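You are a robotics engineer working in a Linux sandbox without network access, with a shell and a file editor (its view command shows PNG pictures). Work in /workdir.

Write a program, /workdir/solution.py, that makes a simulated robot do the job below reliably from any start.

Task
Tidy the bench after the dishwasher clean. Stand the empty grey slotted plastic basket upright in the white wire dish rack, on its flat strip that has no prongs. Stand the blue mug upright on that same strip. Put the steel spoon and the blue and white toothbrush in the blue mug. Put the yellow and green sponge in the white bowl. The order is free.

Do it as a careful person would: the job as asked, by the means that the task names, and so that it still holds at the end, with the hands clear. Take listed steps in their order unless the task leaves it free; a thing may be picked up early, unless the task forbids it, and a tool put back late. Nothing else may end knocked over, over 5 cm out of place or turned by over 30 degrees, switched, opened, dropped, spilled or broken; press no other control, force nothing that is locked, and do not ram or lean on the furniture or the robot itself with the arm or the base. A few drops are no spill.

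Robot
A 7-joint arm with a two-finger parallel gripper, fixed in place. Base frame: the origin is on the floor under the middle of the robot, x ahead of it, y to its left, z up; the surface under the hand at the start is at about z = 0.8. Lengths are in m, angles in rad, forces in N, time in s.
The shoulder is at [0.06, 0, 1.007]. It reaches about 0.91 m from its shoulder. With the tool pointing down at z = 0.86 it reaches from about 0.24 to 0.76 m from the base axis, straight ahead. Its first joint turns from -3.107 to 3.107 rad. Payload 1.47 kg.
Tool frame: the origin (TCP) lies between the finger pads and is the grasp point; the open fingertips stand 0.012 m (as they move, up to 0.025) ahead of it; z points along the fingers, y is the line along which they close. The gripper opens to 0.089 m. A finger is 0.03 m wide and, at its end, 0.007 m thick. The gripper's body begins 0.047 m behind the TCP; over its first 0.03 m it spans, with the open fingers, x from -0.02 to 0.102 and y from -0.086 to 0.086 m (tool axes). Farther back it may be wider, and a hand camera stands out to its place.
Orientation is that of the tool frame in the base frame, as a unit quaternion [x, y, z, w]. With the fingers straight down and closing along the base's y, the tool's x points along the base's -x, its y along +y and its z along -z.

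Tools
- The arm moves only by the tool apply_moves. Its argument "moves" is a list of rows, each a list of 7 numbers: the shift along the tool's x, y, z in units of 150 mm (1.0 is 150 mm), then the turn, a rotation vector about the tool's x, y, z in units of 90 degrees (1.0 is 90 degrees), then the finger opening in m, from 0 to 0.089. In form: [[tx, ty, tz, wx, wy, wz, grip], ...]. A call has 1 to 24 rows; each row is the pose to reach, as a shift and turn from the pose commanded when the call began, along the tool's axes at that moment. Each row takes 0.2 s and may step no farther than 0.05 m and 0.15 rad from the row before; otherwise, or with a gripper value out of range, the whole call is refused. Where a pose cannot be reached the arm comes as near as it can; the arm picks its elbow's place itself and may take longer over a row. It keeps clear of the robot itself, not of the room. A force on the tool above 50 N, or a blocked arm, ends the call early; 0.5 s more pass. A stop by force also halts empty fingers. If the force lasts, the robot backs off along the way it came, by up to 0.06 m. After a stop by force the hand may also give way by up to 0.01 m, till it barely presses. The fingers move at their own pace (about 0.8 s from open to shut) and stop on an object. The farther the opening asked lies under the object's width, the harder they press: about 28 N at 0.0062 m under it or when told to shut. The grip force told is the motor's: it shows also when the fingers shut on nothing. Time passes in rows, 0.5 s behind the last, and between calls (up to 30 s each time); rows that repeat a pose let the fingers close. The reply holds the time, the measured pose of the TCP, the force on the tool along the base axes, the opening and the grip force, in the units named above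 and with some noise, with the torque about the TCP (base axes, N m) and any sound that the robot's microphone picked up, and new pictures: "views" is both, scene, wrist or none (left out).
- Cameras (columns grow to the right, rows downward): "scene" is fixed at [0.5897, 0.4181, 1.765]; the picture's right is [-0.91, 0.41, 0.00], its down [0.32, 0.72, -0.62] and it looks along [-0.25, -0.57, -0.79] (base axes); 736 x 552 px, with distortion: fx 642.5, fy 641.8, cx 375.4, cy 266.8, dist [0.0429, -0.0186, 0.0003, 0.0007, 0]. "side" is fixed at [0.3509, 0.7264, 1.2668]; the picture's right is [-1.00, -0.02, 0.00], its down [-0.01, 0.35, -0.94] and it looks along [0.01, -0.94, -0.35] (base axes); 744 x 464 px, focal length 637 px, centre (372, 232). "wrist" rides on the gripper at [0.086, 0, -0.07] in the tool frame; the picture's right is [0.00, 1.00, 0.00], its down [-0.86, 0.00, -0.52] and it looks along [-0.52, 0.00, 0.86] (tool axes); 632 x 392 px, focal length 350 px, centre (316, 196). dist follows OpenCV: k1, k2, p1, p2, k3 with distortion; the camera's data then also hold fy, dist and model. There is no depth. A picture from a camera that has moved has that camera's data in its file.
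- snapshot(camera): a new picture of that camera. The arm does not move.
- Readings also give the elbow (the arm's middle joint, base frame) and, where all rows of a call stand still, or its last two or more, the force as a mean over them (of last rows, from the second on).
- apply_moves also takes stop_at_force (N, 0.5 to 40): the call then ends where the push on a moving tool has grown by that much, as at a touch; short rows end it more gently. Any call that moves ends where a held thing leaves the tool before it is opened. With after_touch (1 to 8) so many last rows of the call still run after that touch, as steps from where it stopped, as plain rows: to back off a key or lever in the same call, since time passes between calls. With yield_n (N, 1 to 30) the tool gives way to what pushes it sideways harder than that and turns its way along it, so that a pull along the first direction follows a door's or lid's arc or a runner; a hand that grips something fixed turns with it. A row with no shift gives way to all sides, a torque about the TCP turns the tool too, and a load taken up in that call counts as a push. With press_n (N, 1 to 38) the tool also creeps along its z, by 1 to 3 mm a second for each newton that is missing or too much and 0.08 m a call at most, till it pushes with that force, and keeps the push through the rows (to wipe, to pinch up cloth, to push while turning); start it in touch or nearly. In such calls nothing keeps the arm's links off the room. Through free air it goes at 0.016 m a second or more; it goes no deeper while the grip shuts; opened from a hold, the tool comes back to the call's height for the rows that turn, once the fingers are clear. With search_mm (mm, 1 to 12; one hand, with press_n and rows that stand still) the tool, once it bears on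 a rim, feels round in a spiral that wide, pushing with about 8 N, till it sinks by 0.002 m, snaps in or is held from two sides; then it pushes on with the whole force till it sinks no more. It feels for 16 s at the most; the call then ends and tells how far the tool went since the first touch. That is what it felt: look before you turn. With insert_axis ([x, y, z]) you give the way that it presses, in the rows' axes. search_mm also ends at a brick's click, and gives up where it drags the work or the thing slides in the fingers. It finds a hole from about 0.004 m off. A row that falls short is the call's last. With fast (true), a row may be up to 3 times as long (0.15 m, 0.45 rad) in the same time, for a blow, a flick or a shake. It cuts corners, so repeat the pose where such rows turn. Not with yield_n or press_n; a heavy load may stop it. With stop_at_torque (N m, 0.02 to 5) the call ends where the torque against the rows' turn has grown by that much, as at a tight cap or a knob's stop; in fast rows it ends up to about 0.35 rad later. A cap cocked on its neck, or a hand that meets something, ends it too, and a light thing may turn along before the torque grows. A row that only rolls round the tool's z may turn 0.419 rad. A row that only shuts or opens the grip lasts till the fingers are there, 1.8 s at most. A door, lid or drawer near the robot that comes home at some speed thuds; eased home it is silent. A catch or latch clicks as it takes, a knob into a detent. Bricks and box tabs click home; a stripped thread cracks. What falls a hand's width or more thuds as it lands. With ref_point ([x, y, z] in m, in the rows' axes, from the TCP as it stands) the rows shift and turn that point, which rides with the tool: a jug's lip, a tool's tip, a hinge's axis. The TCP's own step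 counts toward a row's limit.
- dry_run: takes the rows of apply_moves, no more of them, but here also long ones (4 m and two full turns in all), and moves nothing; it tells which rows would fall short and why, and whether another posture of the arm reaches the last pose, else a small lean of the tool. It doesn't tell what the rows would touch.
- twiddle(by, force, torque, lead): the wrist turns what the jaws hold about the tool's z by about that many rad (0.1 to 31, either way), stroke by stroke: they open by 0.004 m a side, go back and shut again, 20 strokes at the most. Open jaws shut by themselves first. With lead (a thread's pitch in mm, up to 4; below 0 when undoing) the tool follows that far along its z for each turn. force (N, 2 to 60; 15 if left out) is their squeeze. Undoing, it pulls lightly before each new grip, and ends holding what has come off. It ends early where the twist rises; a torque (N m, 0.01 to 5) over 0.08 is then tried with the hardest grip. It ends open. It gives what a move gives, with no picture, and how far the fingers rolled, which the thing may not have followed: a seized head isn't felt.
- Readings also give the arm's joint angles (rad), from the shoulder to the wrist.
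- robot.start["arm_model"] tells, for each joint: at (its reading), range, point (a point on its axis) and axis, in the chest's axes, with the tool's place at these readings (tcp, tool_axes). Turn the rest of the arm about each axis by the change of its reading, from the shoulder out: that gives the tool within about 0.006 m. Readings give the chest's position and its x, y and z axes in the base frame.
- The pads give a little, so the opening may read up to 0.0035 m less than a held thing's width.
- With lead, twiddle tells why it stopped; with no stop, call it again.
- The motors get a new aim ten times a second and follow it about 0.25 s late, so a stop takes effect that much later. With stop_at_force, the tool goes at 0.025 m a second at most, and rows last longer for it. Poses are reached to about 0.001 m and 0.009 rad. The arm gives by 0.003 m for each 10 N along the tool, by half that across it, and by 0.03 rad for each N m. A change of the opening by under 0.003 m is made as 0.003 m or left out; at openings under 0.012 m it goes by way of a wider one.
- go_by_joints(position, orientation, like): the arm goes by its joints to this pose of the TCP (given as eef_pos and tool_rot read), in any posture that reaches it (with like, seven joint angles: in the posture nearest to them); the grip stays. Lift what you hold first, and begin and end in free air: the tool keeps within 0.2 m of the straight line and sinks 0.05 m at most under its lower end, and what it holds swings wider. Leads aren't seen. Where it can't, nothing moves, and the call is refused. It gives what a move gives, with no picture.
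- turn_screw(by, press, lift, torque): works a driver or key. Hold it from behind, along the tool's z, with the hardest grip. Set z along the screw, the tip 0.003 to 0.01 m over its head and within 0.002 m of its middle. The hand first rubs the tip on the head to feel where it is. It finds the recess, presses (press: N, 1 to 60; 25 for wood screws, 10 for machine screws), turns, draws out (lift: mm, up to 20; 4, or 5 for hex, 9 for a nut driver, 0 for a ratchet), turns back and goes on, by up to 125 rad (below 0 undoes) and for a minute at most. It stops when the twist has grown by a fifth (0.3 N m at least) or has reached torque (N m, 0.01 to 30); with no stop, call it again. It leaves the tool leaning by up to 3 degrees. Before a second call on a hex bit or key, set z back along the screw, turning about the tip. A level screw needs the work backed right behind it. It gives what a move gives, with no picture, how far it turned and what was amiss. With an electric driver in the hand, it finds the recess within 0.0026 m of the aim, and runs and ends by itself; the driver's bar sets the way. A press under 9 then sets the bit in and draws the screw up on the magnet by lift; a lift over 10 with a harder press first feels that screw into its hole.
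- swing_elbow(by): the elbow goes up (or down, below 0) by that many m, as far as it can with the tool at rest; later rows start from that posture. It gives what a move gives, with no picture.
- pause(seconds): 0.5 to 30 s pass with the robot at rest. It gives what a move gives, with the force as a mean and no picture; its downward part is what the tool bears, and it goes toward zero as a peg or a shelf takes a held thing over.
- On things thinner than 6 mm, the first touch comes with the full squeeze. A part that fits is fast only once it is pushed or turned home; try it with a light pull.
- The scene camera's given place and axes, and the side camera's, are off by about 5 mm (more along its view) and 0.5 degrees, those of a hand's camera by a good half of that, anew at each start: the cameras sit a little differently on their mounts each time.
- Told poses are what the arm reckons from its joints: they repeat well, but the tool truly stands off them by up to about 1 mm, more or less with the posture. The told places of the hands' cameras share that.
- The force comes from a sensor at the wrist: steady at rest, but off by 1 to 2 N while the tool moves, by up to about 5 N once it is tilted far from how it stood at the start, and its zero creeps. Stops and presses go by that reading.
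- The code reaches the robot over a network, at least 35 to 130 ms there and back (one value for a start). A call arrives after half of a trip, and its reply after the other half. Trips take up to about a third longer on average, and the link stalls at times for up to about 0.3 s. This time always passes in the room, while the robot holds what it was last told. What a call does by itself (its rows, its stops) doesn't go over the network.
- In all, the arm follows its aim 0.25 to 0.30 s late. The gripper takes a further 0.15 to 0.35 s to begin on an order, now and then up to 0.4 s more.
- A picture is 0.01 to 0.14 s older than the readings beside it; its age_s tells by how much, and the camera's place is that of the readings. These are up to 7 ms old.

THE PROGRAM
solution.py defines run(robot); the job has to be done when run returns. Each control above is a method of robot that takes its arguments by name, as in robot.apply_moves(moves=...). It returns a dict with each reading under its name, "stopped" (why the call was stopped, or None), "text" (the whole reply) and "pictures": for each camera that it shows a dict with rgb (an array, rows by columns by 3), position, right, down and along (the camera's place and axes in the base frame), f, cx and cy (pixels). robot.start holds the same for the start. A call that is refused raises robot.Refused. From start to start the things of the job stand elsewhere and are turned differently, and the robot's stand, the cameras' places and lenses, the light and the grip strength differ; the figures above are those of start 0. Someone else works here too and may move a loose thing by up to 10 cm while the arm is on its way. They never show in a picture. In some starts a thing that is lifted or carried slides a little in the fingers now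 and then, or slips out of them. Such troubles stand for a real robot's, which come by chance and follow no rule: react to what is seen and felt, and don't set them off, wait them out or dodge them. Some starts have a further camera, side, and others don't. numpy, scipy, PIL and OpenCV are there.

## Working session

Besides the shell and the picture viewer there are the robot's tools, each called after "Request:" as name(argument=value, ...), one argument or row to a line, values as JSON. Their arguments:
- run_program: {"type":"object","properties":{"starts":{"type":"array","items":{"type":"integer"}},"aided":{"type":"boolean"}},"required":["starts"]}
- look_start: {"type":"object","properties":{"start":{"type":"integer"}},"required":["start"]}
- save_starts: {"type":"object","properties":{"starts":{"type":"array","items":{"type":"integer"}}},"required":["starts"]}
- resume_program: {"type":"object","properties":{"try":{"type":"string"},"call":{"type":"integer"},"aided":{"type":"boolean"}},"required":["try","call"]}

Start 0 reads:
time: 0.0
eef_pos: [0.2441, -0.2964, 1.2149]
tool_rot: [0.001, 1.0, -0.001, 0.0]
wrist_force: [0.0, 0.0, 0.0]
moment: [0.0, 0.0, 0.0]
gripper_width: 0.0888
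grip_force: 0.1
joint angles: [-1.016, -0.312, 0.0, 1.634, 0.0, 1.82, 2.128]
elbow: [0.039, 0.034, 1.302]
chest position: [0.0001, 0.0001, 1.007]
chest axes: [[1.0, -0.0002, 0.0], [0.0002, 1.0, 0.0], [0.0, 0.0, 1.0]]
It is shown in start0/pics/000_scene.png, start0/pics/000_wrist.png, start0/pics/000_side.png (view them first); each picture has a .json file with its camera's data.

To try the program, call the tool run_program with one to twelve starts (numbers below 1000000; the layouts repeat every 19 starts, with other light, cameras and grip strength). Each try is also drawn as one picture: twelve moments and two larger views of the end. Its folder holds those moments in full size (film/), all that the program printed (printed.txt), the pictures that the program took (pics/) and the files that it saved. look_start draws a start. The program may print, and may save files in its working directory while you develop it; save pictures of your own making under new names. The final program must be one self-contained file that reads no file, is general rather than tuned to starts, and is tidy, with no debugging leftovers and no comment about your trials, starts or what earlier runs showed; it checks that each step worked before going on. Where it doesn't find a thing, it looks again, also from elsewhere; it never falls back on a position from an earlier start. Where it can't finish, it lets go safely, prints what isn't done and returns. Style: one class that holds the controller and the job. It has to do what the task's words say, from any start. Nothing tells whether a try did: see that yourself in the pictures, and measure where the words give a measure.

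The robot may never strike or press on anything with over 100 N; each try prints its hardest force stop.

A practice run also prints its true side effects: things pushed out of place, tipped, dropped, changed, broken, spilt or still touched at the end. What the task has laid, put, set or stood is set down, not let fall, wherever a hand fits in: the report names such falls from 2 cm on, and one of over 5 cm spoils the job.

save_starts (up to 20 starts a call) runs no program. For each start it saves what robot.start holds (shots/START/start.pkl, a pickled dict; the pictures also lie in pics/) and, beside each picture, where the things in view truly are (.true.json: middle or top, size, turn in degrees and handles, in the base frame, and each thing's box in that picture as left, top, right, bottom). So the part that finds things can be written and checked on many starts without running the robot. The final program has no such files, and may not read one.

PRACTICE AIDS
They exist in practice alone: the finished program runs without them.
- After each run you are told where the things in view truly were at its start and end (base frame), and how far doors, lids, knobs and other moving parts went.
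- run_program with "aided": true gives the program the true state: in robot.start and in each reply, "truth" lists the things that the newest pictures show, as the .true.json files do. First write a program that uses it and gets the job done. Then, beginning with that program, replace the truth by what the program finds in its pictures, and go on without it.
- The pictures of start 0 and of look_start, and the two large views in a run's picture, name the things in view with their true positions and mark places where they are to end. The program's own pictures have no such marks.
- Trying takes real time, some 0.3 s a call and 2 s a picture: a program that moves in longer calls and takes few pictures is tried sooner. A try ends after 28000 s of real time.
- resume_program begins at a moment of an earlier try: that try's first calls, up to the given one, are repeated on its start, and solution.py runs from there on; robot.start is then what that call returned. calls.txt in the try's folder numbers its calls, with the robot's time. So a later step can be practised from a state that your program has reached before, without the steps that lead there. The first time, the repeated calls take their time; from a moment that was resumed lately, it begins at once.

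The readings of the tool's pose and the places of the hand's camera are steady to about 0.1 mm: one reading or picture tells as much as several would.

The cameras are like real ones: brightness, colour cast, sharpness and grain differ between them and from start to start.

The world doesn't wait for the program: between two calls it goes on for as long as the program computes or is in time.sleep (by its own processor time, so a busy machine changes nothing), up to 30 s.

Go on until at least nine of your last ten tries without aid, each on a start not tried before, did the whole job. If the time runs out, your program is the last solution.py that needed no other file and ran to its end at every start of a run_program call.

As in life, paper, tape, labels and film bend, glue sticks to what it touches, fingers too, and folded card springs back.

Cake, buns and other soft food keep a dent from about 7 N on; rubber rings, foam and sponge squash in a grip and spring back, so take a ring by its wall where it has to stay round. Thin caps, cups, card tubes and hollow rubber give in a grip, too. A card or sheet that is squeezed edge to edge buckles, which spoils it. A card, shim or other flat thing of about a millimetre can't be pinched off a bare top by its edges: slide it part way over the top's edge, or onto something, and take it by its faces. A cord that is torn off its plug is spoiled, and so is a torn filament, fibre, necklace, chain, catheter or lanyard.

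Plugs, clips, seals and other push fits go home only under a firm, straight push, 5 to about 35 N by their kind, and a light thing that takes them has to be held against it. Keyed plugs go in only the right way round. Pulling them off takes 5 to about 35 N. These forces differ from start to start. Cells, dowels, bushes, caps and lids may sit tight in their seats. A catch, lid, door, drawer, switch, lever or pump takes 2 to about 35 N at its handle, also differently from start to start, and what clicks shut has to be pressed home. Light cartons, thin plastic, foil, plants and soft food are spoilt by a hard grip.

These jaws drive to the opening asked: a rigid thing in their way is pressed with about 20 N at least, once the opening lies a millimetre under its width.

```bash
cd /workdir; ls -laR . | head -50; cat start0/pics/*.json; nproc; free -g; python3 -c "import sys, cv2, scipy, numpy; print(sys.version, cv2.__version__, scipy.__version__, numpy.__version__)"; pip list 2>/dev/null
```

```text
.:
total 16
drwxr-xr-x  4 agent agent 4096 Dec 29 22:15 .
drwxr-xr-x 22 root  root  4096 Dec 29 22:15 ..
drwxr-xr-x  2 agent agent 4096 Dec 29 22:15 pics
drwxr-xr-x  3 agent agent 4096 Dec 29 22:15 start0

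./pics:
total 8
drwxr-xr-x 2 agent agent 4096 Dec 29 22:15 .
drwxr-xr-x 4 agent agent 4096 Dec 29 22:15 ..

./start0:
total 12
drwxr-xr-x 3 agent agent 4096 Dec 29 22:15 .
drwxr-xr-x 4 agent agent 4096 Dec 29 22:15 ..
drwxr-xr-x 2 agent agent 4096 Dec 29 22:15 pics

./start0/pics:
total 1388
drwxr-xr-x 2 agent agent   4096 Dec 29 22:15 .
drwxr-xr-x 3 agent agent   4096 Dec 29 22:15 ..
-rw-r--r-- 1 agent agent    274 Jan  1  1970 000_scene.json
-rw-r--r-- 1 agent agent 588268 Jan  1  1970 000_scene.png
-rw-r--r-- 1 agent agent    197 Jan  1  1970 000_side.json
-rw-r--r-- 1 agent agent 454408 Jan  1  1970 000_side.png
-rw-r--r-- 1 agent agent    192 Jan  1  1970 000_wrist.json
-rw-r--r-- 1 agent agent 353628 Jan  1  1970 000_wrist.png
{"position": [0.5897, 0.4181, 1.765], "right": [-0.9139, 0.4059, 0.0], "down": [0.3189, 0.718, -0.6187], "along": [-0.2511, -0.5654, -0.7857], "f": 642.5, "cx": 375.4, "cy": 266.8, "fy": 641.8, "dist": [0.0429, -0.0186, 0.0003, 0.0007, 0], "model": "radial", "age_s": 0.091}{"position": [0.3509, 0.7264, 1.2668], "right": [-0.9999, -0.0157, 0.0], "down": [-0.0055, 0.3492, -0.937], "along": [0.0147, -0.9369, -0.3493], "f": 637.4, "cx": 372.0, "cy": 232.0, "age_s": 0.07}{"position": [0.1586, -0.297, 1.2856], "right": [0.0019, 1.0, -0.001], "down": [0.856, -0.0011, 0.517], "along": [0.517, -0.0018, -0.856], "f": 349.9, "cx": 316.0, "cy": 196.0, "age_s": 0.047}2
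               total        used        free      shared  buff/cache   available
Mem:               3           0           3           0           0           3
Swap:              0           0           0
3.13.15 (main, Aug  5 2026, 12:25:43) [GCC 15.3.0] 4.12.0 1.16.1 2.3.5
```

View /workdir/start0/pics/000_scene.png

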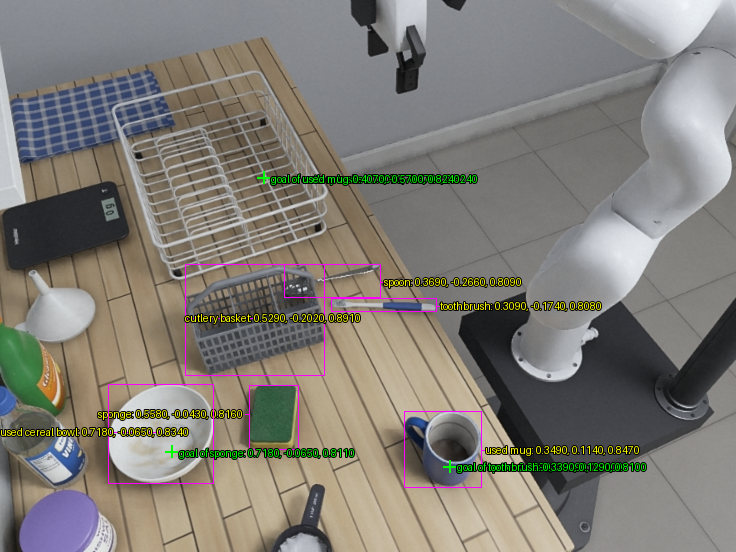

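View /workdir/start0/pics/000_wrist.png

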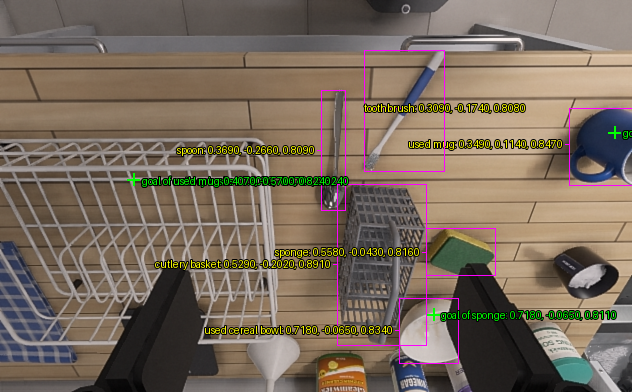

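View /workdir/start0/pics/000_side.png

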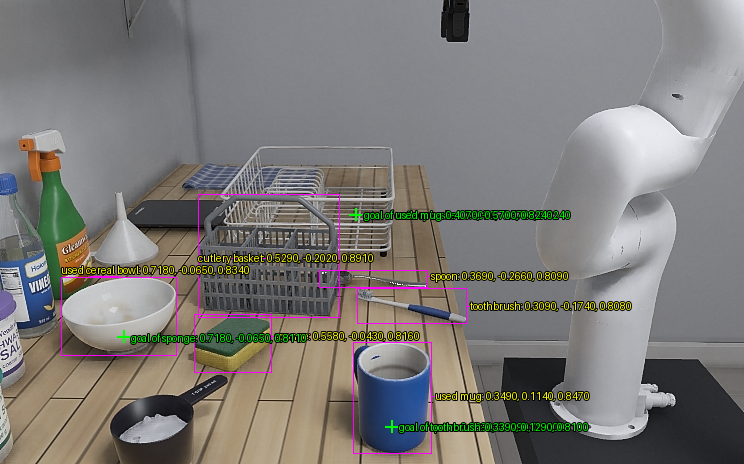

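Request:
save_starts(
  starts=[0,1,2,3,4,5,6,7,8,9,10,11,12,13,14,15,16,17,18,19],
)

```text
shots/0: start.pkl, pics/000_scene.true.json, pics/000_wrist.true.json, pics/000_side.true.json
shots/1: start.pkl, pics/000_scene.true.json, pics/000_wrist.true.json, pics/000_side.true.json
shots/2: start.pkl, pics/000_scene.true.json, pics/000_wrist.true.json, pics/000_side.true.json
shots/3: start.pkl, pics/000_scene.true.json, pics/000_wrist.true.json, pics/000_side.true.json
shots/4: start.pkl, pics/000_scene.true.json, pics/000_wrist.true.json, pics/000_side.true.json
shots/5: start.pkl, pics/000_scene.true.json, pics/000_wrist.true.json, pics/000_side.true.json
shots/6: start.pkl, pics/000_scene.true.json, pics/000_wrist.true.json, pics/000_side.true.json
shots/7: start.pkl, pics/000_scene.true.json, pics/000_wrist.true.json, pics/000_side.true.json
shots/8: start.pkl, pics/000_scene.true.json, pics/000_wrist.true.json, pics/000_side.true.json
shots/9: start.pkl, pics/000_scene.true.json, pics/000_wrist.true.json, pics/000_side.true.json
shots/10: start.pkl, pics/000_scene.true.json, pics/000_wrist.true.json, pics/000_side.true.json
shots/11: start.pkl, pics/000_scene.true.json, pics/000_wrist.true.json, pics/000_side.true.json
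shots/12: start.pkl, pics/000_scene.true.json, pics/000_wrist.true.json, pics/000_side.true.json
shots/13: start.pkl, pics/000_scene.true.json, pics/000_wrist.true.json, pics/000_side.true.json
shots/14: start.pkl, pics/000_scene.true.json, pics/000_wrist.true.json, pics/000_side.true.json
shots/15: start.pkl, pics/000_scene.true.json, pics/000_wrist.true.json, pics/000_side.true.json
shots/16: start.pkl, pics/000_scene.true.json, pics/000_wrist.true.json, pics/000_side.true.json
shots/17: start.pkl, pics/000_scene.true.json, pics/000_wrist.true.json, pics/000_side.true.json
shots/18: start.pkl, pics/000_scene.true.json, pics/000_wrist.true.json, pics/000_side.true.json
shots/19: start.pkl, pics/000_scene.true.json, pics/000_wrist.true.json, pics/000_side.true.json
```

```bash
cd /workdir; ls -la shots/0 shots/0/pics; cat shots/0/pics/000_scene.true.json; echo; python3 -c "
import pickle
d=pickle.load(open('shots/0/start.pkl','rb'))
for k,v in d.items():
    if k=='pictures':
        for c,p in v.items():
            print(c,{a:(b.shape if a=='rgb' else b) for a,b in p.items()})
    else: print(k,v)
"
```

```text
shots/0:
total 2944
drwxr-xr-x  3 agent agent    4096 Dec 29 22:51 .
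drwxr-xr-x 22 agent agent    4096 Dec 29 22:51 ..
drwxr-xr-x  2 agent agent    4096 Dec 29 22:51 pics
-rw-r--r--  1 agent agent 3000878 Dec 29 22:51 start.pkl

shots/0/pics:
total 1396
drwxr-xr-x 2 agent agent   4096 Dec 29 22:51 .
drwxr-xr-x 3 agent agent   4096 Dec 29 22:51 ..
-rw-r--r-- 1 agent agent    274 Jan  1  1970 000_scene.json
-rw-r--r-- 1 agent agent 587143 Jan  1  1970 000_scene.png
-rw-r--r-- 1 agent agent   1321 Jan  1  1970 000_scene.true.json
-rw-r--r-- 1 agent agent    197 Jan  1  1970 000_side.json
-rw-r--r-- 1 agent agent 458131 Jan  1  1970 000_side.png
-rw-r--r-- 1 agent agent   1320 Jan  1  1970 000_side.true.json
-rw-r--r-- 1 agent agent    192 Jan  1  1970 000_wrist.json
-rw-r--r-- 1 agent agent 347865 Jan  1  1970 000_wrist.png
-rw-r--r-- 1 agent agent   1319 Jan  1  1970 000_wrist.true.json
{"time_s": 0.0, "things": [{"name": "cutlery basket", "centre": [0.529, -0.202, 0.891], "size": [0.091, 0.21, 0.182], "yaw": -95.0, "tilt": 0, "foot_top_z": [0.8, 0.982], "handles": [[0.529, -0.202, 0.975]], "box": [185, 264, 324, 375]}, {"name": "drainer", "top": [0.407, -0.57, 0.824], "size": [0.38, 0.134], "yaw": -90.0}, {"name": "used mug", "centre": [0.349, 0.114, 0.847], "size": [0.116, 0.078, 0.095], "yaw": -55.0, "tilt": 0, "foot_top_z": [0.8, 0.895], "handles": [[0.38, 0.07, 0.855]], "box": [404, 411, 481, 487]}, {"name": "spoon", "centre": [0.369, -0.266, 0.809], "size": [0.189, 0.039, 0.018], "yaw": -4.0, "tilt": 14, "foot_top_z": [0.795, 0.823], "handles": [[0.343, -0.264, 0.809]], "box": [284, 264, 380, 297]}, {"name": "toothbrush", "centre": [0.309, -0.174, 0.808], "size": [0.19, 0.015, 0.017], "yaw": -27.0, "tilt": 0, "foot_top_z": [0.8, 0.817], "handles": [[0.275, -0.157, 0.804]], "box": [331, 298, 436, 311]}, {"name": "sponge", "centre": [0.558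, -0.043, 0.816], "corners": [[0.604, -0.015, 0.803], [0.55, 0.01, 0.817], [0.512, -0.071, 0.829], [0.566, -0.096, 0.803]], "top_z": 0.832, "box": [249, 385, 298, 449]}, {"name": "used cereal bowl", "centre": [0.718, -0.065, 0.834], "size": [0.15, 0.148, 0.068], "yaw": 175.0, "tilt": 0, "foot_top_z": [0.8, 0.868], "box": [108, 384, 213, 483]}]}
stopped None
text time: 0.0
eef_pos: [0.2441, -0.2964, 1.2149]
tool_rot: [0.001, 1.0, -0.001, 0.0]
wrist_force: [0.0, 0.0, 0.0]
moment: [0.0, 0.0, 0.0]
gripper_width: 0.0888
grip_force: 0.1
joint angles: [-1.016, -0.312, 0.0, 1.634, 0.0, 1.82, 2.128]
elbow: [0.039, 0.034, 1.302]
chest position: [0.0001, 0.0001, 1.007]
chest axes: [[1.0, -0.0002, 0.0], [0.0002, 1.0, 0.0], [0.0, 0.0, 1.0]]
time 0.0
eef_pos [0.2441, -0.2964, 1.2149]
tool_rot [0.001, 1.0, -0.001, 0.0]
wrist_force [0.0, 0.0, 0.0]
moment [0.0, 0.0, 0.0]
gripper_width 0.0888
grip_force 0.1
joint angles [-1.016, -0.312, 0.0, 1.634, 0.0, 1.82, 2.128]
elbow [0.039, 0.034, 1.302]
chest position [0.0001, 0.0001, 1.007]
chest axes [[1.0, -0.0002, 0.0], [0.0002, 1.0, 0.0], [0.0, 0.0, 1.0]]
scene {'position': array([0.5897, 0.4181, 1.765 ]), 'right': array([-0.9139,  0.4059,  0.    ]), 'down': array([ 0.3189,  0.718 , -0.6187]), 'along': array([-0.2511, -0.5654, -0.7857]), 'f': 642.5, 'cx': 375.4, 'cy': 266.8, 'fy': 641.8, 'dist': array([ 0.0429, -0.0186,  0.0003,  0.0007,  0.    ]), 'model': 'radial', 'age_s': 0.091, 'rgb': (552, 736, 3)}
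wrist {'position': array([ 0.1586, -0.297 ,  1.2856]), 'right': array([ 0.0019,  1.    , -0.001 ]), 'down': array([ 0.856 , -0.0011,  0.517 ]), 'along': array([ 0.517 , -0.0018, -0.856 ]), 'f': 349.9, 'cx': 316.0, 'cy': 196.0, 'age_s': 0.047, 'rgb': (392, 632, 3)}
side {'position': array([0.3509, 0.7264, 1.2668]), 'right': array([-0.9999, -0.0157,  0.    ]), 'down': array([-0.0055,  0.3492, -0.937 ]), 'along': array([ 0.0147, -0.9369, -0.3493]), 'f': 637.4, 'cx': 372.0, 'cy': 232.0, 'age_s': 0.07, 'rgb': (464, 744, 3)}
arm_model {'at': [-1.01578, -0.31154, 0.00087, 1.63293, -0.00087, 1.81968, 2.12791], 'range': [[-3.05433, 3.05433], [-2.02458, 2.05949], [-3.05433, 3.05433], [-0.05236, 3.15905], [-3.05433, 3.05433], [-1.65806, 3.10669], [-3.05433, 3.05433]], 'point': [[0.06, 0.0, 0.0], [0.06, 0.0, 0.0], [0.0127, 0.0763, 0.2789], [0.039, 0.0339, 0.295], [0.2041, -0.2318, 0.4547], [0.2041, -0.2318, 0.4547], [0.2441, -0.2964, 0.3577]], 'axis': [[0.0, 0.0, 1.0], [0.8499, 0.527, 0.0], [-0.1616, 0.2606, 0.9518], [0.8495, 0.5276, -0.0002], [0.5113, -0.8231, 0.247], [0.8496, 0.5275, -0.001], [-0.0005, -0.0011, -1.0]], 'slides': [False, False, False, False, False, False, False], 'tcp': [0.244, -0.2966, 0.2079], 'tool_axes': [[-1.0, 0.0016, 0.0005], [0.0016, 1.0, -0.0011], [-0.0005, -0.0011, -1.0]]}
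```

```bash
cd /workdir; mkdir -p tmp; cat > tmp/mont.py <<'E'
import pickle, json, numpy as np, cv2
for cam in ['scene','wrist']:
  for g in range(0,20,6 if cam=='scene' else 10):
    ims=[]
    n=6 if cam=='scene' else 10
    for s in range(g,min(g+n,20)):
        d=pickle.load(open(f'shots/{s}/start.pkl','rb'))
        im=d['pictures'][cam]['rgb'][:,:,::-1].copy()
        cv2.putText(im,str(s),(5,25),0,1,(0,0,255),2)
        if cam=='scene': im=cv2.resize(im,(736,552))
        else: im=cv2.resize(im,(632,392))
        ims.append(im)
    while len(ims)<n: ims.append(np.zeros_like(ims[0]))
    if cam=='scene':
        m=np.vstack([np.hstack(ims[:3]),np.hstack(ims[3:])])
    else:
        ims+= [np.zeros_like(ims[0])]*2
        m=np.vstack([np.hstack(ims[i:i+3]) for i in range(0,12,3)])
    cv2.imwrite(f'tmp/m_{cam}_{g}.jpg',m)
for s in range(20):
    d=pickle.load(open(f'shots/{s}/start.pkl','rb'))
    print(s,d['eef_pos'],d['tool_rot'],d['chest position'],{c:(p['rgb'].shape[:2],p['f'],p['position'].round(2).tolist(),'dist' in p) for c,p in d['pictures'].items()})
E
python3 tmp/mont.py
```

```text
0 [0.2441, -0.2964, 1.2149] [0.001, 1.0, -0.001, 0.0] [0.0001, 0.0001, 1.007] {'scene': ((552, 736), 642.5, [0.59, 0.42, 1.76], True), 'wrist': ((392, 632), 349.9, [0.16, -0.3, 1.29], False), 'side': ((464, 744), 637.4, [0.35, 0.73, 1.27], False)}
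1 [0.455, 0.0843, 1.1232] [0.0, 1.0, 0.0, 0.0] [0.0001, -0.0001, 1.007] {'scene': ((552, 736), 757.7, [-0.26, 0.88, 1.86], True), 'wrist': ((392, 632), 349.9, [0.37, 0.08, 1.19], False), 'side': ((464, 744), 637.4, [-0.29, 1.64, 1.53], False)}
2 [0.3205, -0.0044, 1.1871] [-0.001, 1.0, 0.0, 0.0] [-0.0, -0.0002, 1.0071] {'scene': ((552, 736), 627.8, [0.04, 0.87, 1.55], True), 'wrist': ((392, 632), 349.9, [0.23, -0.0, 1.26], False), 'side': ((464, 744), 637.4, [-0.87, 0.94, 1.66], False)}
3 [0.3672, 0.2811, 1.177] [0.001, 1.0, 0.0, 0.0] [-0.0001, 0.0, 1.007] {'scene': ((552, 736), 757.7, [0.11, 1.17, 1.9], True), 'wrist': ((392, 632), 349.9, [0.28, 0.28, 1.25], False), 'side': ((464, 744), 633.3, [-0.29, 0.76, 1.22], False)}
4 [0.1401, -0.4932, 1.1076] [0.0, 1.0, 0.0, 0.0] [0.0001, 0.0, 1.0071] {'scene': ((552, 736), 757.7, [0.43, 0.64, 1.95], True), 'wrist': ((392, 632), 349.9, [0.05, -0.49, 1.18], False), 'side': ((464, 744), 637.4, [0.36, 0.62, 1.27], False)}
5 [0.3062, -0.2844, 1.1875] [0.001, 1.0, 0.0, -0.001] [0.0, -0.0001, 1.007] {'scene': ((552, 736), 630.6, [0.18, 0.53, 1.55], True), 'wrist': ((392, 632), 349.9, [0.22, -0.28, 1.26], False), 'side': ((464, 744), 637.4, [0.39, 1.37, 1.6], False)}
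6 [0.3702, 0.2354, 1.1583] [-0.001, 1.0, 0.0, 0.0] [0.0001, -0.0, 1.007] {'scene': ((552, 736), 620.0, [0.1, 0.74, 1.58], True), 'wrist': ((392, 632), 349.9, [0.28, 0.23, 1.23], False), 'side': ((464, 744), 637.4, [-0.27, 1.45, 1.68], False)}
7 [0.3713, 0.0906, 1.1191] [0.0, 1.0, 0.0, 0.0] [-0.0, -0.0, 1.0071] {'scene': ((552, 736), 620.5, [0.22, 0.75, 1.85], True), 'wrist': ((392, 632), 349.9, [0.28, 0.09, 1.19], False), 'side': ((464, 744), 637.4, [-0.16, 0.9, 1.36], False)}
8 [0.3812, -0.0891, 1.1411] [0.0, 1.0, 0.0, 0.0] [-0.0001, 0.0001, 1.0071] {'scene': ((552, 736), 757.7, [0.26, 0.78, 1.64], True), 'wrist': ((392, 632), 349.9, [0.29, -0.09, 1.21], False), 'side': ((464, 744), 637.4, [0.68, 1.28, 1.45], False)}
9 [0.3189, 0.1742, 1.2112] [0.0, 1.0, -0.001, -0.001] [-0.0, 0.0001, 1.0071] {'scene': ((552, 736), 611.5, [0.51, -0.49, 1.72], True), 'wrist': ((392, 632), 349.9, [0.23, 0.17, 1.28], False), 'side': ((464, 744), 565.1, [-0.11, 0.71, 1.32], False)}
10 [0.3817, 0.086, 1.1265] [-0.001, 1.0, 0.0, -0.001] [0.0, -0.0, 1.007] {'scene': ((552, 736), 558.3, [0.12, 0.71, 1.56], True), 'wrist': ((392, 632), 349.9, [0.3, 0.09, 1.2], False), 'side': ((464, 744), 637.4, [-0.36, 1.44, 1.45], False)}
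11 [0.2461, 0.3367, 1.1531] [-0.001, 1.0, 0.0, 0.0] [-0.0001, 0.0, 1.0069] {'scene': ((552, 736), 574.0, [0.7, -0.59, 1.62], True), 'wrist': ((392, 632), 349.9, [0.16, 0.34, 1.22], False), 'side': ((464, 744), 637.4, [-0.2, 0.97, 1.48], False)}
12 [0.4545, 0.0874, 1.1359] [0.0, 1.0, 0.0, 0.0] [0.0002, 0.0001, 1.007] {'scene': ((552, 736), 668.3, [0.57, -0.95, 1.72], True), 'wrist': ((392, 632), 349.9, [0.37, 0.09, 1.21], False), 'side': ((464, 744), 605.5, [0.74, 0.46, 1.36], False)}
13 [0.2871, 0.1418, 1.1998] [-0.001, 1.0, 0.0, 0.0] [0.0001, -0.0, 1.007] {'scene': ((552, 736), 659.5, [-0.08, 0.52, 1.57], True), 'wrist': ((392, 632), 349.9, [0.2, 0.14, 1.27], False), 'side': ((464, 744), 637.4, [-0.29, 1.56, 1.47], False)}
14 [0.3026, 0.1056, 1.2118] [0.0, 1.0, 0.0, 0.0] [-0.0001, 0.0001, 1.007] {'scene': ((552, 736), 757.7, [0.5, -0.87, 1.89], True), 'wrist': ((392, 632), 349.9, [0.22, 0.11, 1.28], False), 'side': ((464, 744), 593.8, [-0.01, 0.69, 1.17], False)}
15 [0.3839, 0.0771, 1.1062] [0.001, 1.0, 0.0, 0.001] [-0.0001, 0.0002, 1.0068] {'scene': ((552, 736), 744.3, [0.75, 0.57, 1.74], True), 'wrist': ((392, 632), 349.9, [0.3, 0.08, 1.18], False), 'side': ((464, 744), 557.3, [0.34, 0.93, 1.36], False)}
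16 [0.3492, -0.2327, 1.1902] [0.0, 1.0, 0.001, 0.001] [-0.0, -0.0, 1.007] {'scene': ((552, 736), 615.6, [0.1, 0.38, 1.58], True), 'wrist': ((392, 632), 349.9, [0.26, -0.23, 1.26], False), 'side': ((464, 744), 637.4, [0.76, 0.87, 1.42], False)}
17 [0.3891, 0.0489, 1.2142] [0.001, 1.0, -0.001, 0.0] [-0.0002, -0.0, 1.007] {'scene': ((552, 736), 514.4, [0.66, -0.82, 1.79], True), 'wrist': ((392, 632), 349.9, [0.3, 0.05, 1.28], False), 'side': ((464, 744), 637.4, [0.14, 0.53, 1.38], False)}
18 [0.3199, -0.0003, 1.1826] [0.0, 1.0, 0.0, 0.0] [0.0001, 0.0001, 1.0069] {'scene': ((552, 736), 678.1, [0.73, 0.18, 1.82], True), 'wrist': ((392, 632), 349.9, [0.23, 0.0, 1.25], False), 'side': ((464, 744), 637.4, [0.13, 0.62, 1.2], False)}
19 [0.1612, -0.3397, 1.1787] [0.0, 1.0, 0.0, 0.0] [0.0, 0.0001, 1.0069] {'scene': ((552, 736), 656.4, [0.55, -0.96, 1.76], True), 'wrist': ((392, 632), 349.9, [0.07, -0.34, 1.25], False), 'side': ((464, 744), 637.4, [0.28, 0.74, 1.18], False)}
```

```bash
cd /workdir; python3 - <<'E'
import json,glob
from collections import defaultdict
T=defaultdict(dict)
for s in range(20):
    for f in glob.glob(f'shots/{s}/pics/*.true.json'):
        for t in json.load(open(f))['things']:
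            t.pop('box',None)
            T[t.pop('name')][s]=t
for n in T:
    print(n)
    for s,t in T[n].items(): print(' ',s,*[str(v).replace(' ','') for v in t.values()])
E
```

```text
cutlery basket
  0 [0.529,-0.202,0.891] [0.091,0.21,0.182] -95.0 0 [0.8,0.982] [[0.529,-0.202,0.975]]
  1 [0.587,0.302,0.891] [0.091,0.21,0.182] -50.0 0 [0.8,0.982] [[0.587,0.302,0.975]]
  2 [0.623,0.337,0.891] [0.091,0.21,0.182] -50.0 0 [0.8,0.982] [[0.623,0.337,0.975]]
  3 [0.552,0.337,0.891] [0.091,0.21,0.182] -50.0 0 [0.8,0.982] [[0.552,0.337,0.975]]
  4 [0.529,-0.302,0.891] [0.091,0.21,0.182] -95.0 0 [0.8,0.982] [[0.529,-0.302,0.975]]
  5 [0.529,-0.252,0.891] [0.091,0.21,0.182] -95.0 0 [0.8,0.982] [[0.529,-0.252,0.975]]
  6 [0.588,0.302,0.891] [0.091,0.21,0.182] -50.0 0 [0.8,0.982] [[0.588,0.302,0.975]]
  7 [0.552,0.267,0.891] [0.091,0.21,0.182] -50.0 0 [0.8,0.982] [[0.552,0.267,0.975]]
  8 [0.529,-0.202,0.891] [0.091,0.21,0.182] -95.0 0 [0.8,0.982] [[0.529,-0.202,0.975]]
  9 [0.552,0.337,0.891] [0.091,0.21,0.182] -50.0 0 [0.8,0.982] [[0.552,0.337,0.975]]
  10 [0.623,0.267,0.891] [0.091,0.21,0.182] -50.0 0 [0.8,0.982] [[0.623,0.267,0.975]]
  11 [0.623,0.267,0.891] [0.091,0.21,0.182] -50.0 0 [0.8,0.982] [[0.623,0.267,0.975]]
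  12 [0.542,-0.259,0.9] [0.091,0.21,0.182] -89.0 5 [0.8,1.0] [[0.55,-0.259,0.984]]
  13 [0.587,0.373,0.891] [0.091,0.21,0.182] -50.0 0 [0.8,0.982] [[0.587,0.373,0.975]]
  14 [0.623,0.196,0.891] [0.091,0.21,0.182] -50.0 0 [0.8,0.982] [[0.623,0.196,0.975]]
  15 [0.579,0.148,0.891] [0.091,0.21,0.182] -95.0 0 [0.8,0.982] [[0.579,0.148,0.975]]
  16 [0.529,-0.202,0.891] [0.091,0.21,0.182] -95.0 0 [0.8,0.982] [[0.529,-0.202,0.975]]
  17 [0.529,-0.152,0.891] [0.091,0.21,0.182] -95.0 0 [0.8,0.982] [[0.529,-0.152,0.975]]
  18 [0.529,-0.252,0.891] [0.091,0.21,0.182] -95.0 0 [0.8,0.982] [[0.529,-0.252,0.975]]
  19 [0.529,-0.202,0.891] [0.091,0.21,0.182] -95.0 0 [0.8,0.982] [[0.529,-0.202,0.975]]
drainer
  0 [0.407,-0.57,0.824] [0.38,0.134] -90.0
  1 [0.761,-0.044,0.824] [0.38,0.134] -45.0
  2 [0.797,-0.009,0.824] [0.38,0.134] -45.0
  3 [0.726,-0.009,0.824] [0.38,0.134] -45.0
  4 [0.407,-0.67,0.824] [0.38,0.134] -90.0
  5 [0.407,-0.62,0.824] [0.38,0.134] -90.0
  6 [0.761,-0.044,0.824] [0.38,0.134] -45.0
  7 [0.726,-0.08,0.824] [0.38,0.134] -45.0
  8 [0.407,-0.57,0.824] [0.38,0.134] -90.0
  9 [0.726,-0.009,0.824] [0.38,0.134] -45.0
  10 [0.797,-0.08,0.824] [0.38,0.134] -45.0
  11 [0.797,-0.08,0.824] [0.38,0.134] -45.0
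  12 [0.407,-0.62,0.824] [0.38,0.134] -90.0
  13 [0.761,0.026,0.824] [0.38,0.134] -45.0
  14 [0.797,-0.15,0.824] [0.38,0.134] -45.0
  15 [0.47,-0.228,0.824] [0.38,0.134] -86.0
  16 [0.407,-0.57,0.824] [0.38,0.134] -90.0
  17 [0.407,-0.52,0.824] [0.38,0.134] -90.0
  18 [0.407,-0.62,0.824] [0.38,0.134] -90.0
  19 [0.407,-0.57,0.824] [0.38,0.134] -90.0
used mug
  0 [0.349,0.114,0.847] [0.116,0.078,0.095] -55.0 0 [0.8,0.895] [[0.38,0.07,0.855]]
  1 [0.22,0.321,0.847] [0.116,0.078,0.095] -85.0 0 [0.8,0.895] [[0.225,0.268,0.855]]
  2 [0.281,0.442,0.847] [0.116,0.078,0.095] -5.0 0 [0.8,0.895] [[0.335,0.437,0.855]]
  3 [0.201,0.445,0.847] [0.116,0.078,0.095] -97.0 0 [0.8,0.895] [[0.195,0.392,0.855]]
  4 [0.323,-0.04,0.847] [0.116,0.078,0.095] -75.0 0 [0.8,0.895] [[0.337,-0.092,0.855]]
  5 [0.385,0.092,0.847] [0.116,0.078,0.095] -156.0 0 [0.8,0.895] [[0.336,0.07,0.855]]
  6 [0.334,0.317,0.847] [0.116,0.078,0.095] -77.0 0 [0.8,0.895] [[0.346,0.265,0.855]]
  7 [0.156,0.396,0.847] [0.116,0.078,0.095] -11.0 0 [0.8,0.895] [[0.209,0.385,0.855]]
  8 [0.461,-0.054,0.847] [0.116,0.078,0.095] -162.0 0 [0.8,0.895] [[0.41,-0.07,0.855]]
  9 [0.307,0.248,0.847] [0.116,0.078,0.095] 67.0 0 [0.8,0.895] [[0.328,0.298,0.855]]
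  10 [0.347,0.303,0.847] [0.116,0.078,0.095] -154.0 0 [0.8,0.895] [[0.299,0.279,0.855]]
  11 [0.404,0.147,0.847] [0.116,0.078,0.095] -135.0 0 [0.8,0.895] [[0.365,0.109,0.855]]
  12 [0.419,-0.084,0.847] [0.116,0.078,0.095] 22.0 0 [0.8,0.895] [[0.468,-0.064,0.855]]
  13 [0.404,0.409,0.847] [0.116,0.078,0.095] 4.0 0 [0.8,0.895] [[0.457,0.413,0.855]]
  14 [0.441,0.294,0.847] [0.116,0.078,0.095] 77.0 0 [0.8,0.895] [[0.453,0.346,0.855]]
  15 [0.435,0.449,0.847] [0.116,0.078,0.095] 96.0 0 [0.8,0.895] [[0.429,0.502,0.855]]
  16 [0.368,-0.001,0.847] [0.116,0.078,0.095] -108.0 0 [0.8,0.895] [[0.351,-0.052,0.855]]
  17 [0.296,-0.049,0.847] [0.116,0.078,0.095] -98.0 0 [0.8,0.895] [[0.288,-0.102,0.855]]
  18 [0.352,0.038,0.847] [0.116,0.078,0.095] 55.0 0 [0.8,0.895] [[0.383,0.082,0.855]]
  19 [0.349,0.114,0.847] [0.116,0.078,0.095] -55.0 0 [0.8,0.895] [[0.38,0.071,0.855]]
spoon
  0 [0.369,-0.266,0.809] [0.189,0.039,0.018] -4.0 14 [0.795,0.823] [[0.343,-0.264,0.809]]
  1 [0.52,0.144,0.809] [0.189,0.039,0.018] 41.0 14 [0.795,0.823] [[0.5,0.127,0.809]]
  2 [0.555,0.179,0.809] [0.189,0.039,0.018] 41.0 14 [0.795,0.823] [[0.535,0.162,0.809]]
  3 [0.484,0.179,0.809] [0.189,0.039,0.018] 41.0 14 [0.795,0.823] [[0.465,0.162,0.809]]
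  4 [0.369,-0.366,0.809] [0.189,0.039,0.018] -4.0 14 [0.795,0.823] [[0.343,-0.364,0.809]]
  5 [0.369,-0.316,0.809] [0.189,0.039,0.018] -4.0 14 [0.795,0.823] [[0.343,-0.314,0.809]]
  6 [0.52,0.144,0.809] [0.189,0.039,0.018] 41.0 14 [0.795,0.823] [[0.5,0.127,0.809]]
  7 [0.484,0.109,0.809] [0.189,0.039,0.018] 41.0 14 [0.795,0.823] [[0.465,0.091,0.809]]
  8 [0.369,-0.266,0.809] [0.189,0.039,0.018] -4.0 14 [0.795,0.823] [[0.343,-0.264,0.809]]
  9 [0.484,0.179,0.809] [0.189,0.039,0.018] 41.0 14 [0.795,0.823] [[0.465,0.162,0.809]]
  10 [0.555,0.109,0.809] [0.189,0.039,0.018] 41.0 14 [0.795,0.823] [[0.535,0.091,0.809]]
  11 [0.555,0.109,0.809] [0.189,0.039,0.018] 41.0 14 [0.795,0.823] [[0.535,0.091,0.809]]
  12 [0.37,-0.318,0.809] [0.189,0.039,0.018] 0.0 14 [0.795,0.823] [[0.344,-0.318,0.809]]
  13 [0.52,0.215,0.809] [0.189,0.039,0.018] 41.0 14 [0.795,0.823] [[0.5,0.197,0.809]]
  14 [0.555,0.038,0.809] [0.189,0.039,0.018] 41.0 14 [0.795,0.823] [[0.535,0.02,0.809]]
  15 [0.419,0.084,0.809] [0.189,0.039,0.018] -4.0 14 [0.795,0.823] [[0.393,0.086,0.809]]
  16 [0.369,-0.266,0.809] [0.189,0.039,0.018] -4.0 14 [0.795,0.823] [[0.343,-0.264,0.809]]
  17 [0.369,-0.216,0.809] [0.189,0.039,0.018] -4.0 14 [0.795,0.823] [[0.343,-0.214,0.809]]
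  18 [0.369,-0.316,0.809] [0.189,0.039,0.018] -4.0 14 [0.795,0.823] [[0.343,-0.314,0.809]]
  19 [0.369,-0.266,0.809] [0.189,0.039,0.018] -4.0 14 [0.795,0.823] [[0.343,-0.264,0.809]]
toothbrush
  0 [0.309,-0.174,0.808] [0.19,0.015,0.017] -27.0 0 [0.8,0.817] [[0.275,-0.157,0.804]]
  1 [0.386,0.184,0.808] [0.19,0.015,0.017] -44.0 0 [0.8,0.817] [[0.358,0.21,0.804]]
  2 [0.451,0.204,0.808] [0.19,0.015,0.017] 71.0 0 [0.8,0.817] [[0.439,0.168,0.804]]
  3 [0.376,0.39,0.808] [0.19,0.015,0.017] 67.0 0 [0.8,0.817] [[0.361,0.355,0.804]]
  4 [0.287,-0.189,0.808] [0.19,0.015,0.017] 11.0 0 [0.8,0.817] [[0.25,-0.197,0.804]]
  5 [0.324,-0.225,0.808] [0.19,0.015,0.017] 19.0 0 [0.8,0.817] [[0.288,-0.238,0.804]]
  6 [0.42,0.128,0.808] [0.19,0.015,0.017] 61.0 0 [0.8,0.817] [[0.401,0.095,0.804]]
  7 [0.358,0.151,0.808] [0.19,0.015,0.017] -139.0 0 [0.8,0.817] [[0.386,0.177,0.804]]
  8 [0.303,-0.094,0.808] [0.19,0.015,0.017] 87.0 0 [0.8,0.817] [[0.301,-0.132,0.804]]
  9 [0.396,0.087,0.808] [0.19,0.015,0.017] -41.0 0 [0.8,0.817] [[0.368,0.112,0.804]]
  10 [0.355,0.136,0.808] [0.19,0.015,0.017] 134.0 0 [0.8,0.817] [[0.382,0.109,0.804]]
  11 [0.404,0.371,0.808] [0.19,0.015,0.017] 133.0 0 [0.8,0.817] [[0.43,0.343,0.804]]
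  12 [0.369,-0.231,0.809] [0.19,0.015,0.017] 1.0 5 [0.799,0.818] [[0.331,-0.231,0.805]]
  13 [0.336,0.296,0.808] [0.19,0.015,0.017] -47.0 0 [0.8,0.817] [[0.31,0.324,0.804]]
  14 [0.438,0.133,0.808] [0.19,0.015,0.017] 45.0 0 [0.8,0.817] [[0.411,0.106,0.804]]
  15 [0.29,0.211,0.808] [0.19,0.015,0.017] -86.0 0 [0.8,0.817] [[0.287,0.249,0.804]]
  16 [0.259,-0.094,0.808] [0.19,0.015,0.017] -108.0 0 [0.8,0.817] [[0.27,-0.058,0.804]]
  17 [0.296,-0.154,0.808] [0.19,0.015,0.017] -9.0 0 [0.8,0.817] [[0.258,-0.148,0.804]]
  18 [0.288,-0.123,0.808] [0.19,0.015,0.017] 14.0 0 [0.8,0.817] [[0.251,-0.133,0.804]]
  19 [0.309,-0.174,0.808] [0.19,0.015,0.017] -27.0 0 [0.8,0.817] [[0.275,-0.157,0.804]]
sponge
  0 [0.558,-0.043,0.816] [[0.604,-0.015,0.803],[0.55,0.01,0.817],[0.512,-0.071,0.829],[0.566,-0.096,0.803]] 0.832
  1 [0.534,0.523,0.816] [[0.579,0.553,0.817],[0.524,0.576,0.803],[0.489,0.494,0.803],[0.545,0.471,0.803]] 0.832
  2 [0.578,0.451,0.816] [[0.584,0.504,0.817],[0.53,0.477,0.803],[0.571,0.397,0.803],[0.625,0.424,0.803]] 0.832
  3 [0.552,0.556,0.816] [[0.562,0.609,0.803],[0.507,0.586,0.803],[0.54,0.503,0.817],[0.596,0.526,0.803]] 0.832
  4 [0.586,-0.184,0.816] [[0.634,-0.16,0.803],[0.545,-0.149,0.803],[0.538,-0.208,0.817],[0.627,-0.219,0.829]] 0.832
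  5 [0.533,-0.118,0.816] [[0.586,-0.127,0.817],[0.521,-0.066,0.829],[0.48,-0.109,0.803],[0.545,-0.171,0.803]] 0.832
  6 [0.499,0.339,0.816] [[0.551,0.355,0.803],[0.504,0.393,0.829],[0.448,0.323,0.829],[0.494,0.285,0.829]] 0.832
  7 [0.551,0.478,0.816] [[0.604,0.491,0.817],[0.559,0.532,0.803],[0.499,0.465,0.803],[0.544,0.425,0.803]] 0.832
  8 [0.607,-0.067,0.816] [[0.651,-0.098,0.803],[0.652,-0.038,0.817],[0.563,-0.036,0.829],[0.562,-0.096,0.803]] 0.832
  9 [0.439,0.487,0.816] [[0.489,0.507,0.803],[0.402,0.526,0.829],[0.389,0.467,0.803],[0.477,0.448,0.803]] 0.832
  10 [0.538,0.388,0.816] [[0.557,0.439,0.803],[0.484,0.386,0.803],[0.519,0.338,0.803],[0.592,0.39,0.829]] 0.832
  11 [0.603,0.465,0.816] [[0.638,0.506,0.803],[0.552,0.481,0.817],[0.568,0.424,0.803],[0.654,0.449,0.803]] 0.832
  12 [0.662,-0.063,0.816] [[0.709,-0.089,0.803],[0.668,-0.01,0.803],[0.615,-0.037,0.803],[0.656,-0.117,0.817]] 0.832
  13 [0.541,0.533,0.816] [[0.566,0.581,0.817],[0.488,0.538,0.829],[0.517,0.485,0.803],[0.595,0.529,0.803]] 0.832
  14 [0.642,0.466,0.816] [[0.688,0.494,0.803],[0.633,0.519,0.803],[0.596,0.437,0.829],[0.651,0.412,0.803]] 0.832
  15 [0.556,0.332,0.816] [[0.61,0.336,0.803],[0.532,0.38,0.817],[0.502,0.328,0.803],[0.58,0.284,0.803]] 0.832
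  16 [0.741,0.001,0.816] [[0.792,-0.016,0.803],[0.776,0.041,0.803],[0.69,0.018,0.817],[0.706,-0.04,0.803]] 0.832
  17 [0.628,0.037,0.816] [[0.682,0.043,0.817],[0.602,0.084,0.829],[0.574,0.031,0.803],[0.654,-0.011,0.803]] 0.832
  18 [0.581,-0.067,0.816] [[0.619,-0.105,0.817],[0.602,-0.017,0.803],[0.543,-0.029,0.817],[0.56,-0.117,0.829]] 0.832
  19 [0.558,-0.043,0.816] [[0.604,-0.015,0.803],[0.55,0.01,0.817],[0.512,-0.071,0.829],[0.566,-0.096,0.803]] 0.832
used cereal bowl
  0 [0.718,-0.065,0.834] [0.15,0.148,0.068] 175.0 0 [0.8,0.868]
  1 [0.726,0.466,0.834] [0.15,0.148,0.068] -45.0 0 [0.8,0.868]
  2 [0.763,0.467,0.834] [0.15,0.148,0.068] -45.0 0 [0.8,0.868]
  3 [0.693,0.467,0.834] [0.15,0.148,0.068] -45.0 0 [0.8,0.868]
  4 [0.74,-0.229,0.834] [0.15,0.148,0.068] -83.0 0 [0.8,0.868]
  5 [0.72,-0.26,0.834] [0.15,0.148,0.068] -90.0 0 [0.8,0.868]
  6 [0.756,0.423,0.834] [0.15,0.148,0.068] -133.0 0 [0.8,0.868]
  7 [0.693,0.396,0.834] [0.15,0.148,0.068] -45.0 0 [0.8,0.868]
  8 [0.741,-0.22,0.834] [0.15,0.148,0.068] 178.0 0 [0.8,0.868]
  9 [0.665,0.508,0.834] [0.15,0.148,0.068] 137.0 0 [0.8,0.868]
  10 [0.747,0.439,0.834] [0.15,0.148,0.068] -133.0 0 [0.8,0.868]
  11 [0.764,0.396,0.834] [0.15,0.148,0.068] -45.0 0 [0.8,0.868]
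  12 [0.72,-0.26,0.834] [0.15,0.148,0.068] -90.0 0 [0.8,0.868]
  13 [0.728,0.502,0.834] [0.15,0.148,0.068] -45.0 0 [0.8,0.868]
  14 [0.764,0.326,0.834] [0.15,0.148,0.068] -45.0 0 [0.8,0.868]
  15 [0.77,0.14,0.834] [0.15,0.148,0.068] -90.0 0 [0.8,0.868]
  16 [0.72,-0.21,0.834] [0.15,0.148,0.068] -90.0 0 [0.8,0.868]
  17 [0.72,-0.16,0.834] [0.15,0.148,0.068] -90.0 0 [0.8,0.868]
  18 [0.72,-0.26,0.834] [0.15,0.148,0.068] -90.0 0 [0.8,0.868]
  19 [0.718,-0.065,0.834] [0.15,0.148,0.068] 175.0 0 [0.8,0.868]
measuring cup
  11 [0.401,0.552,0.828] [0.14,0.081,0.055] -80.0 0 [0.8,0.855] [[0.409,0.507,0.852]]
  12 [0.574,0.107,0.828] [0.14,0.081,0.055] -125.0 0 [0.8,0.855] [[0.548,0.069,0.852]]
baking soda lid
  12 [0.8,0.13,0.895] [0.102,0.1,0.014] -90.0 0 [0.888,0.901]
dish rack
  15 [0.553,-0.222,0.863] [0.42,0.32,0.125] -86.0 0 [0.8,0.925]
```

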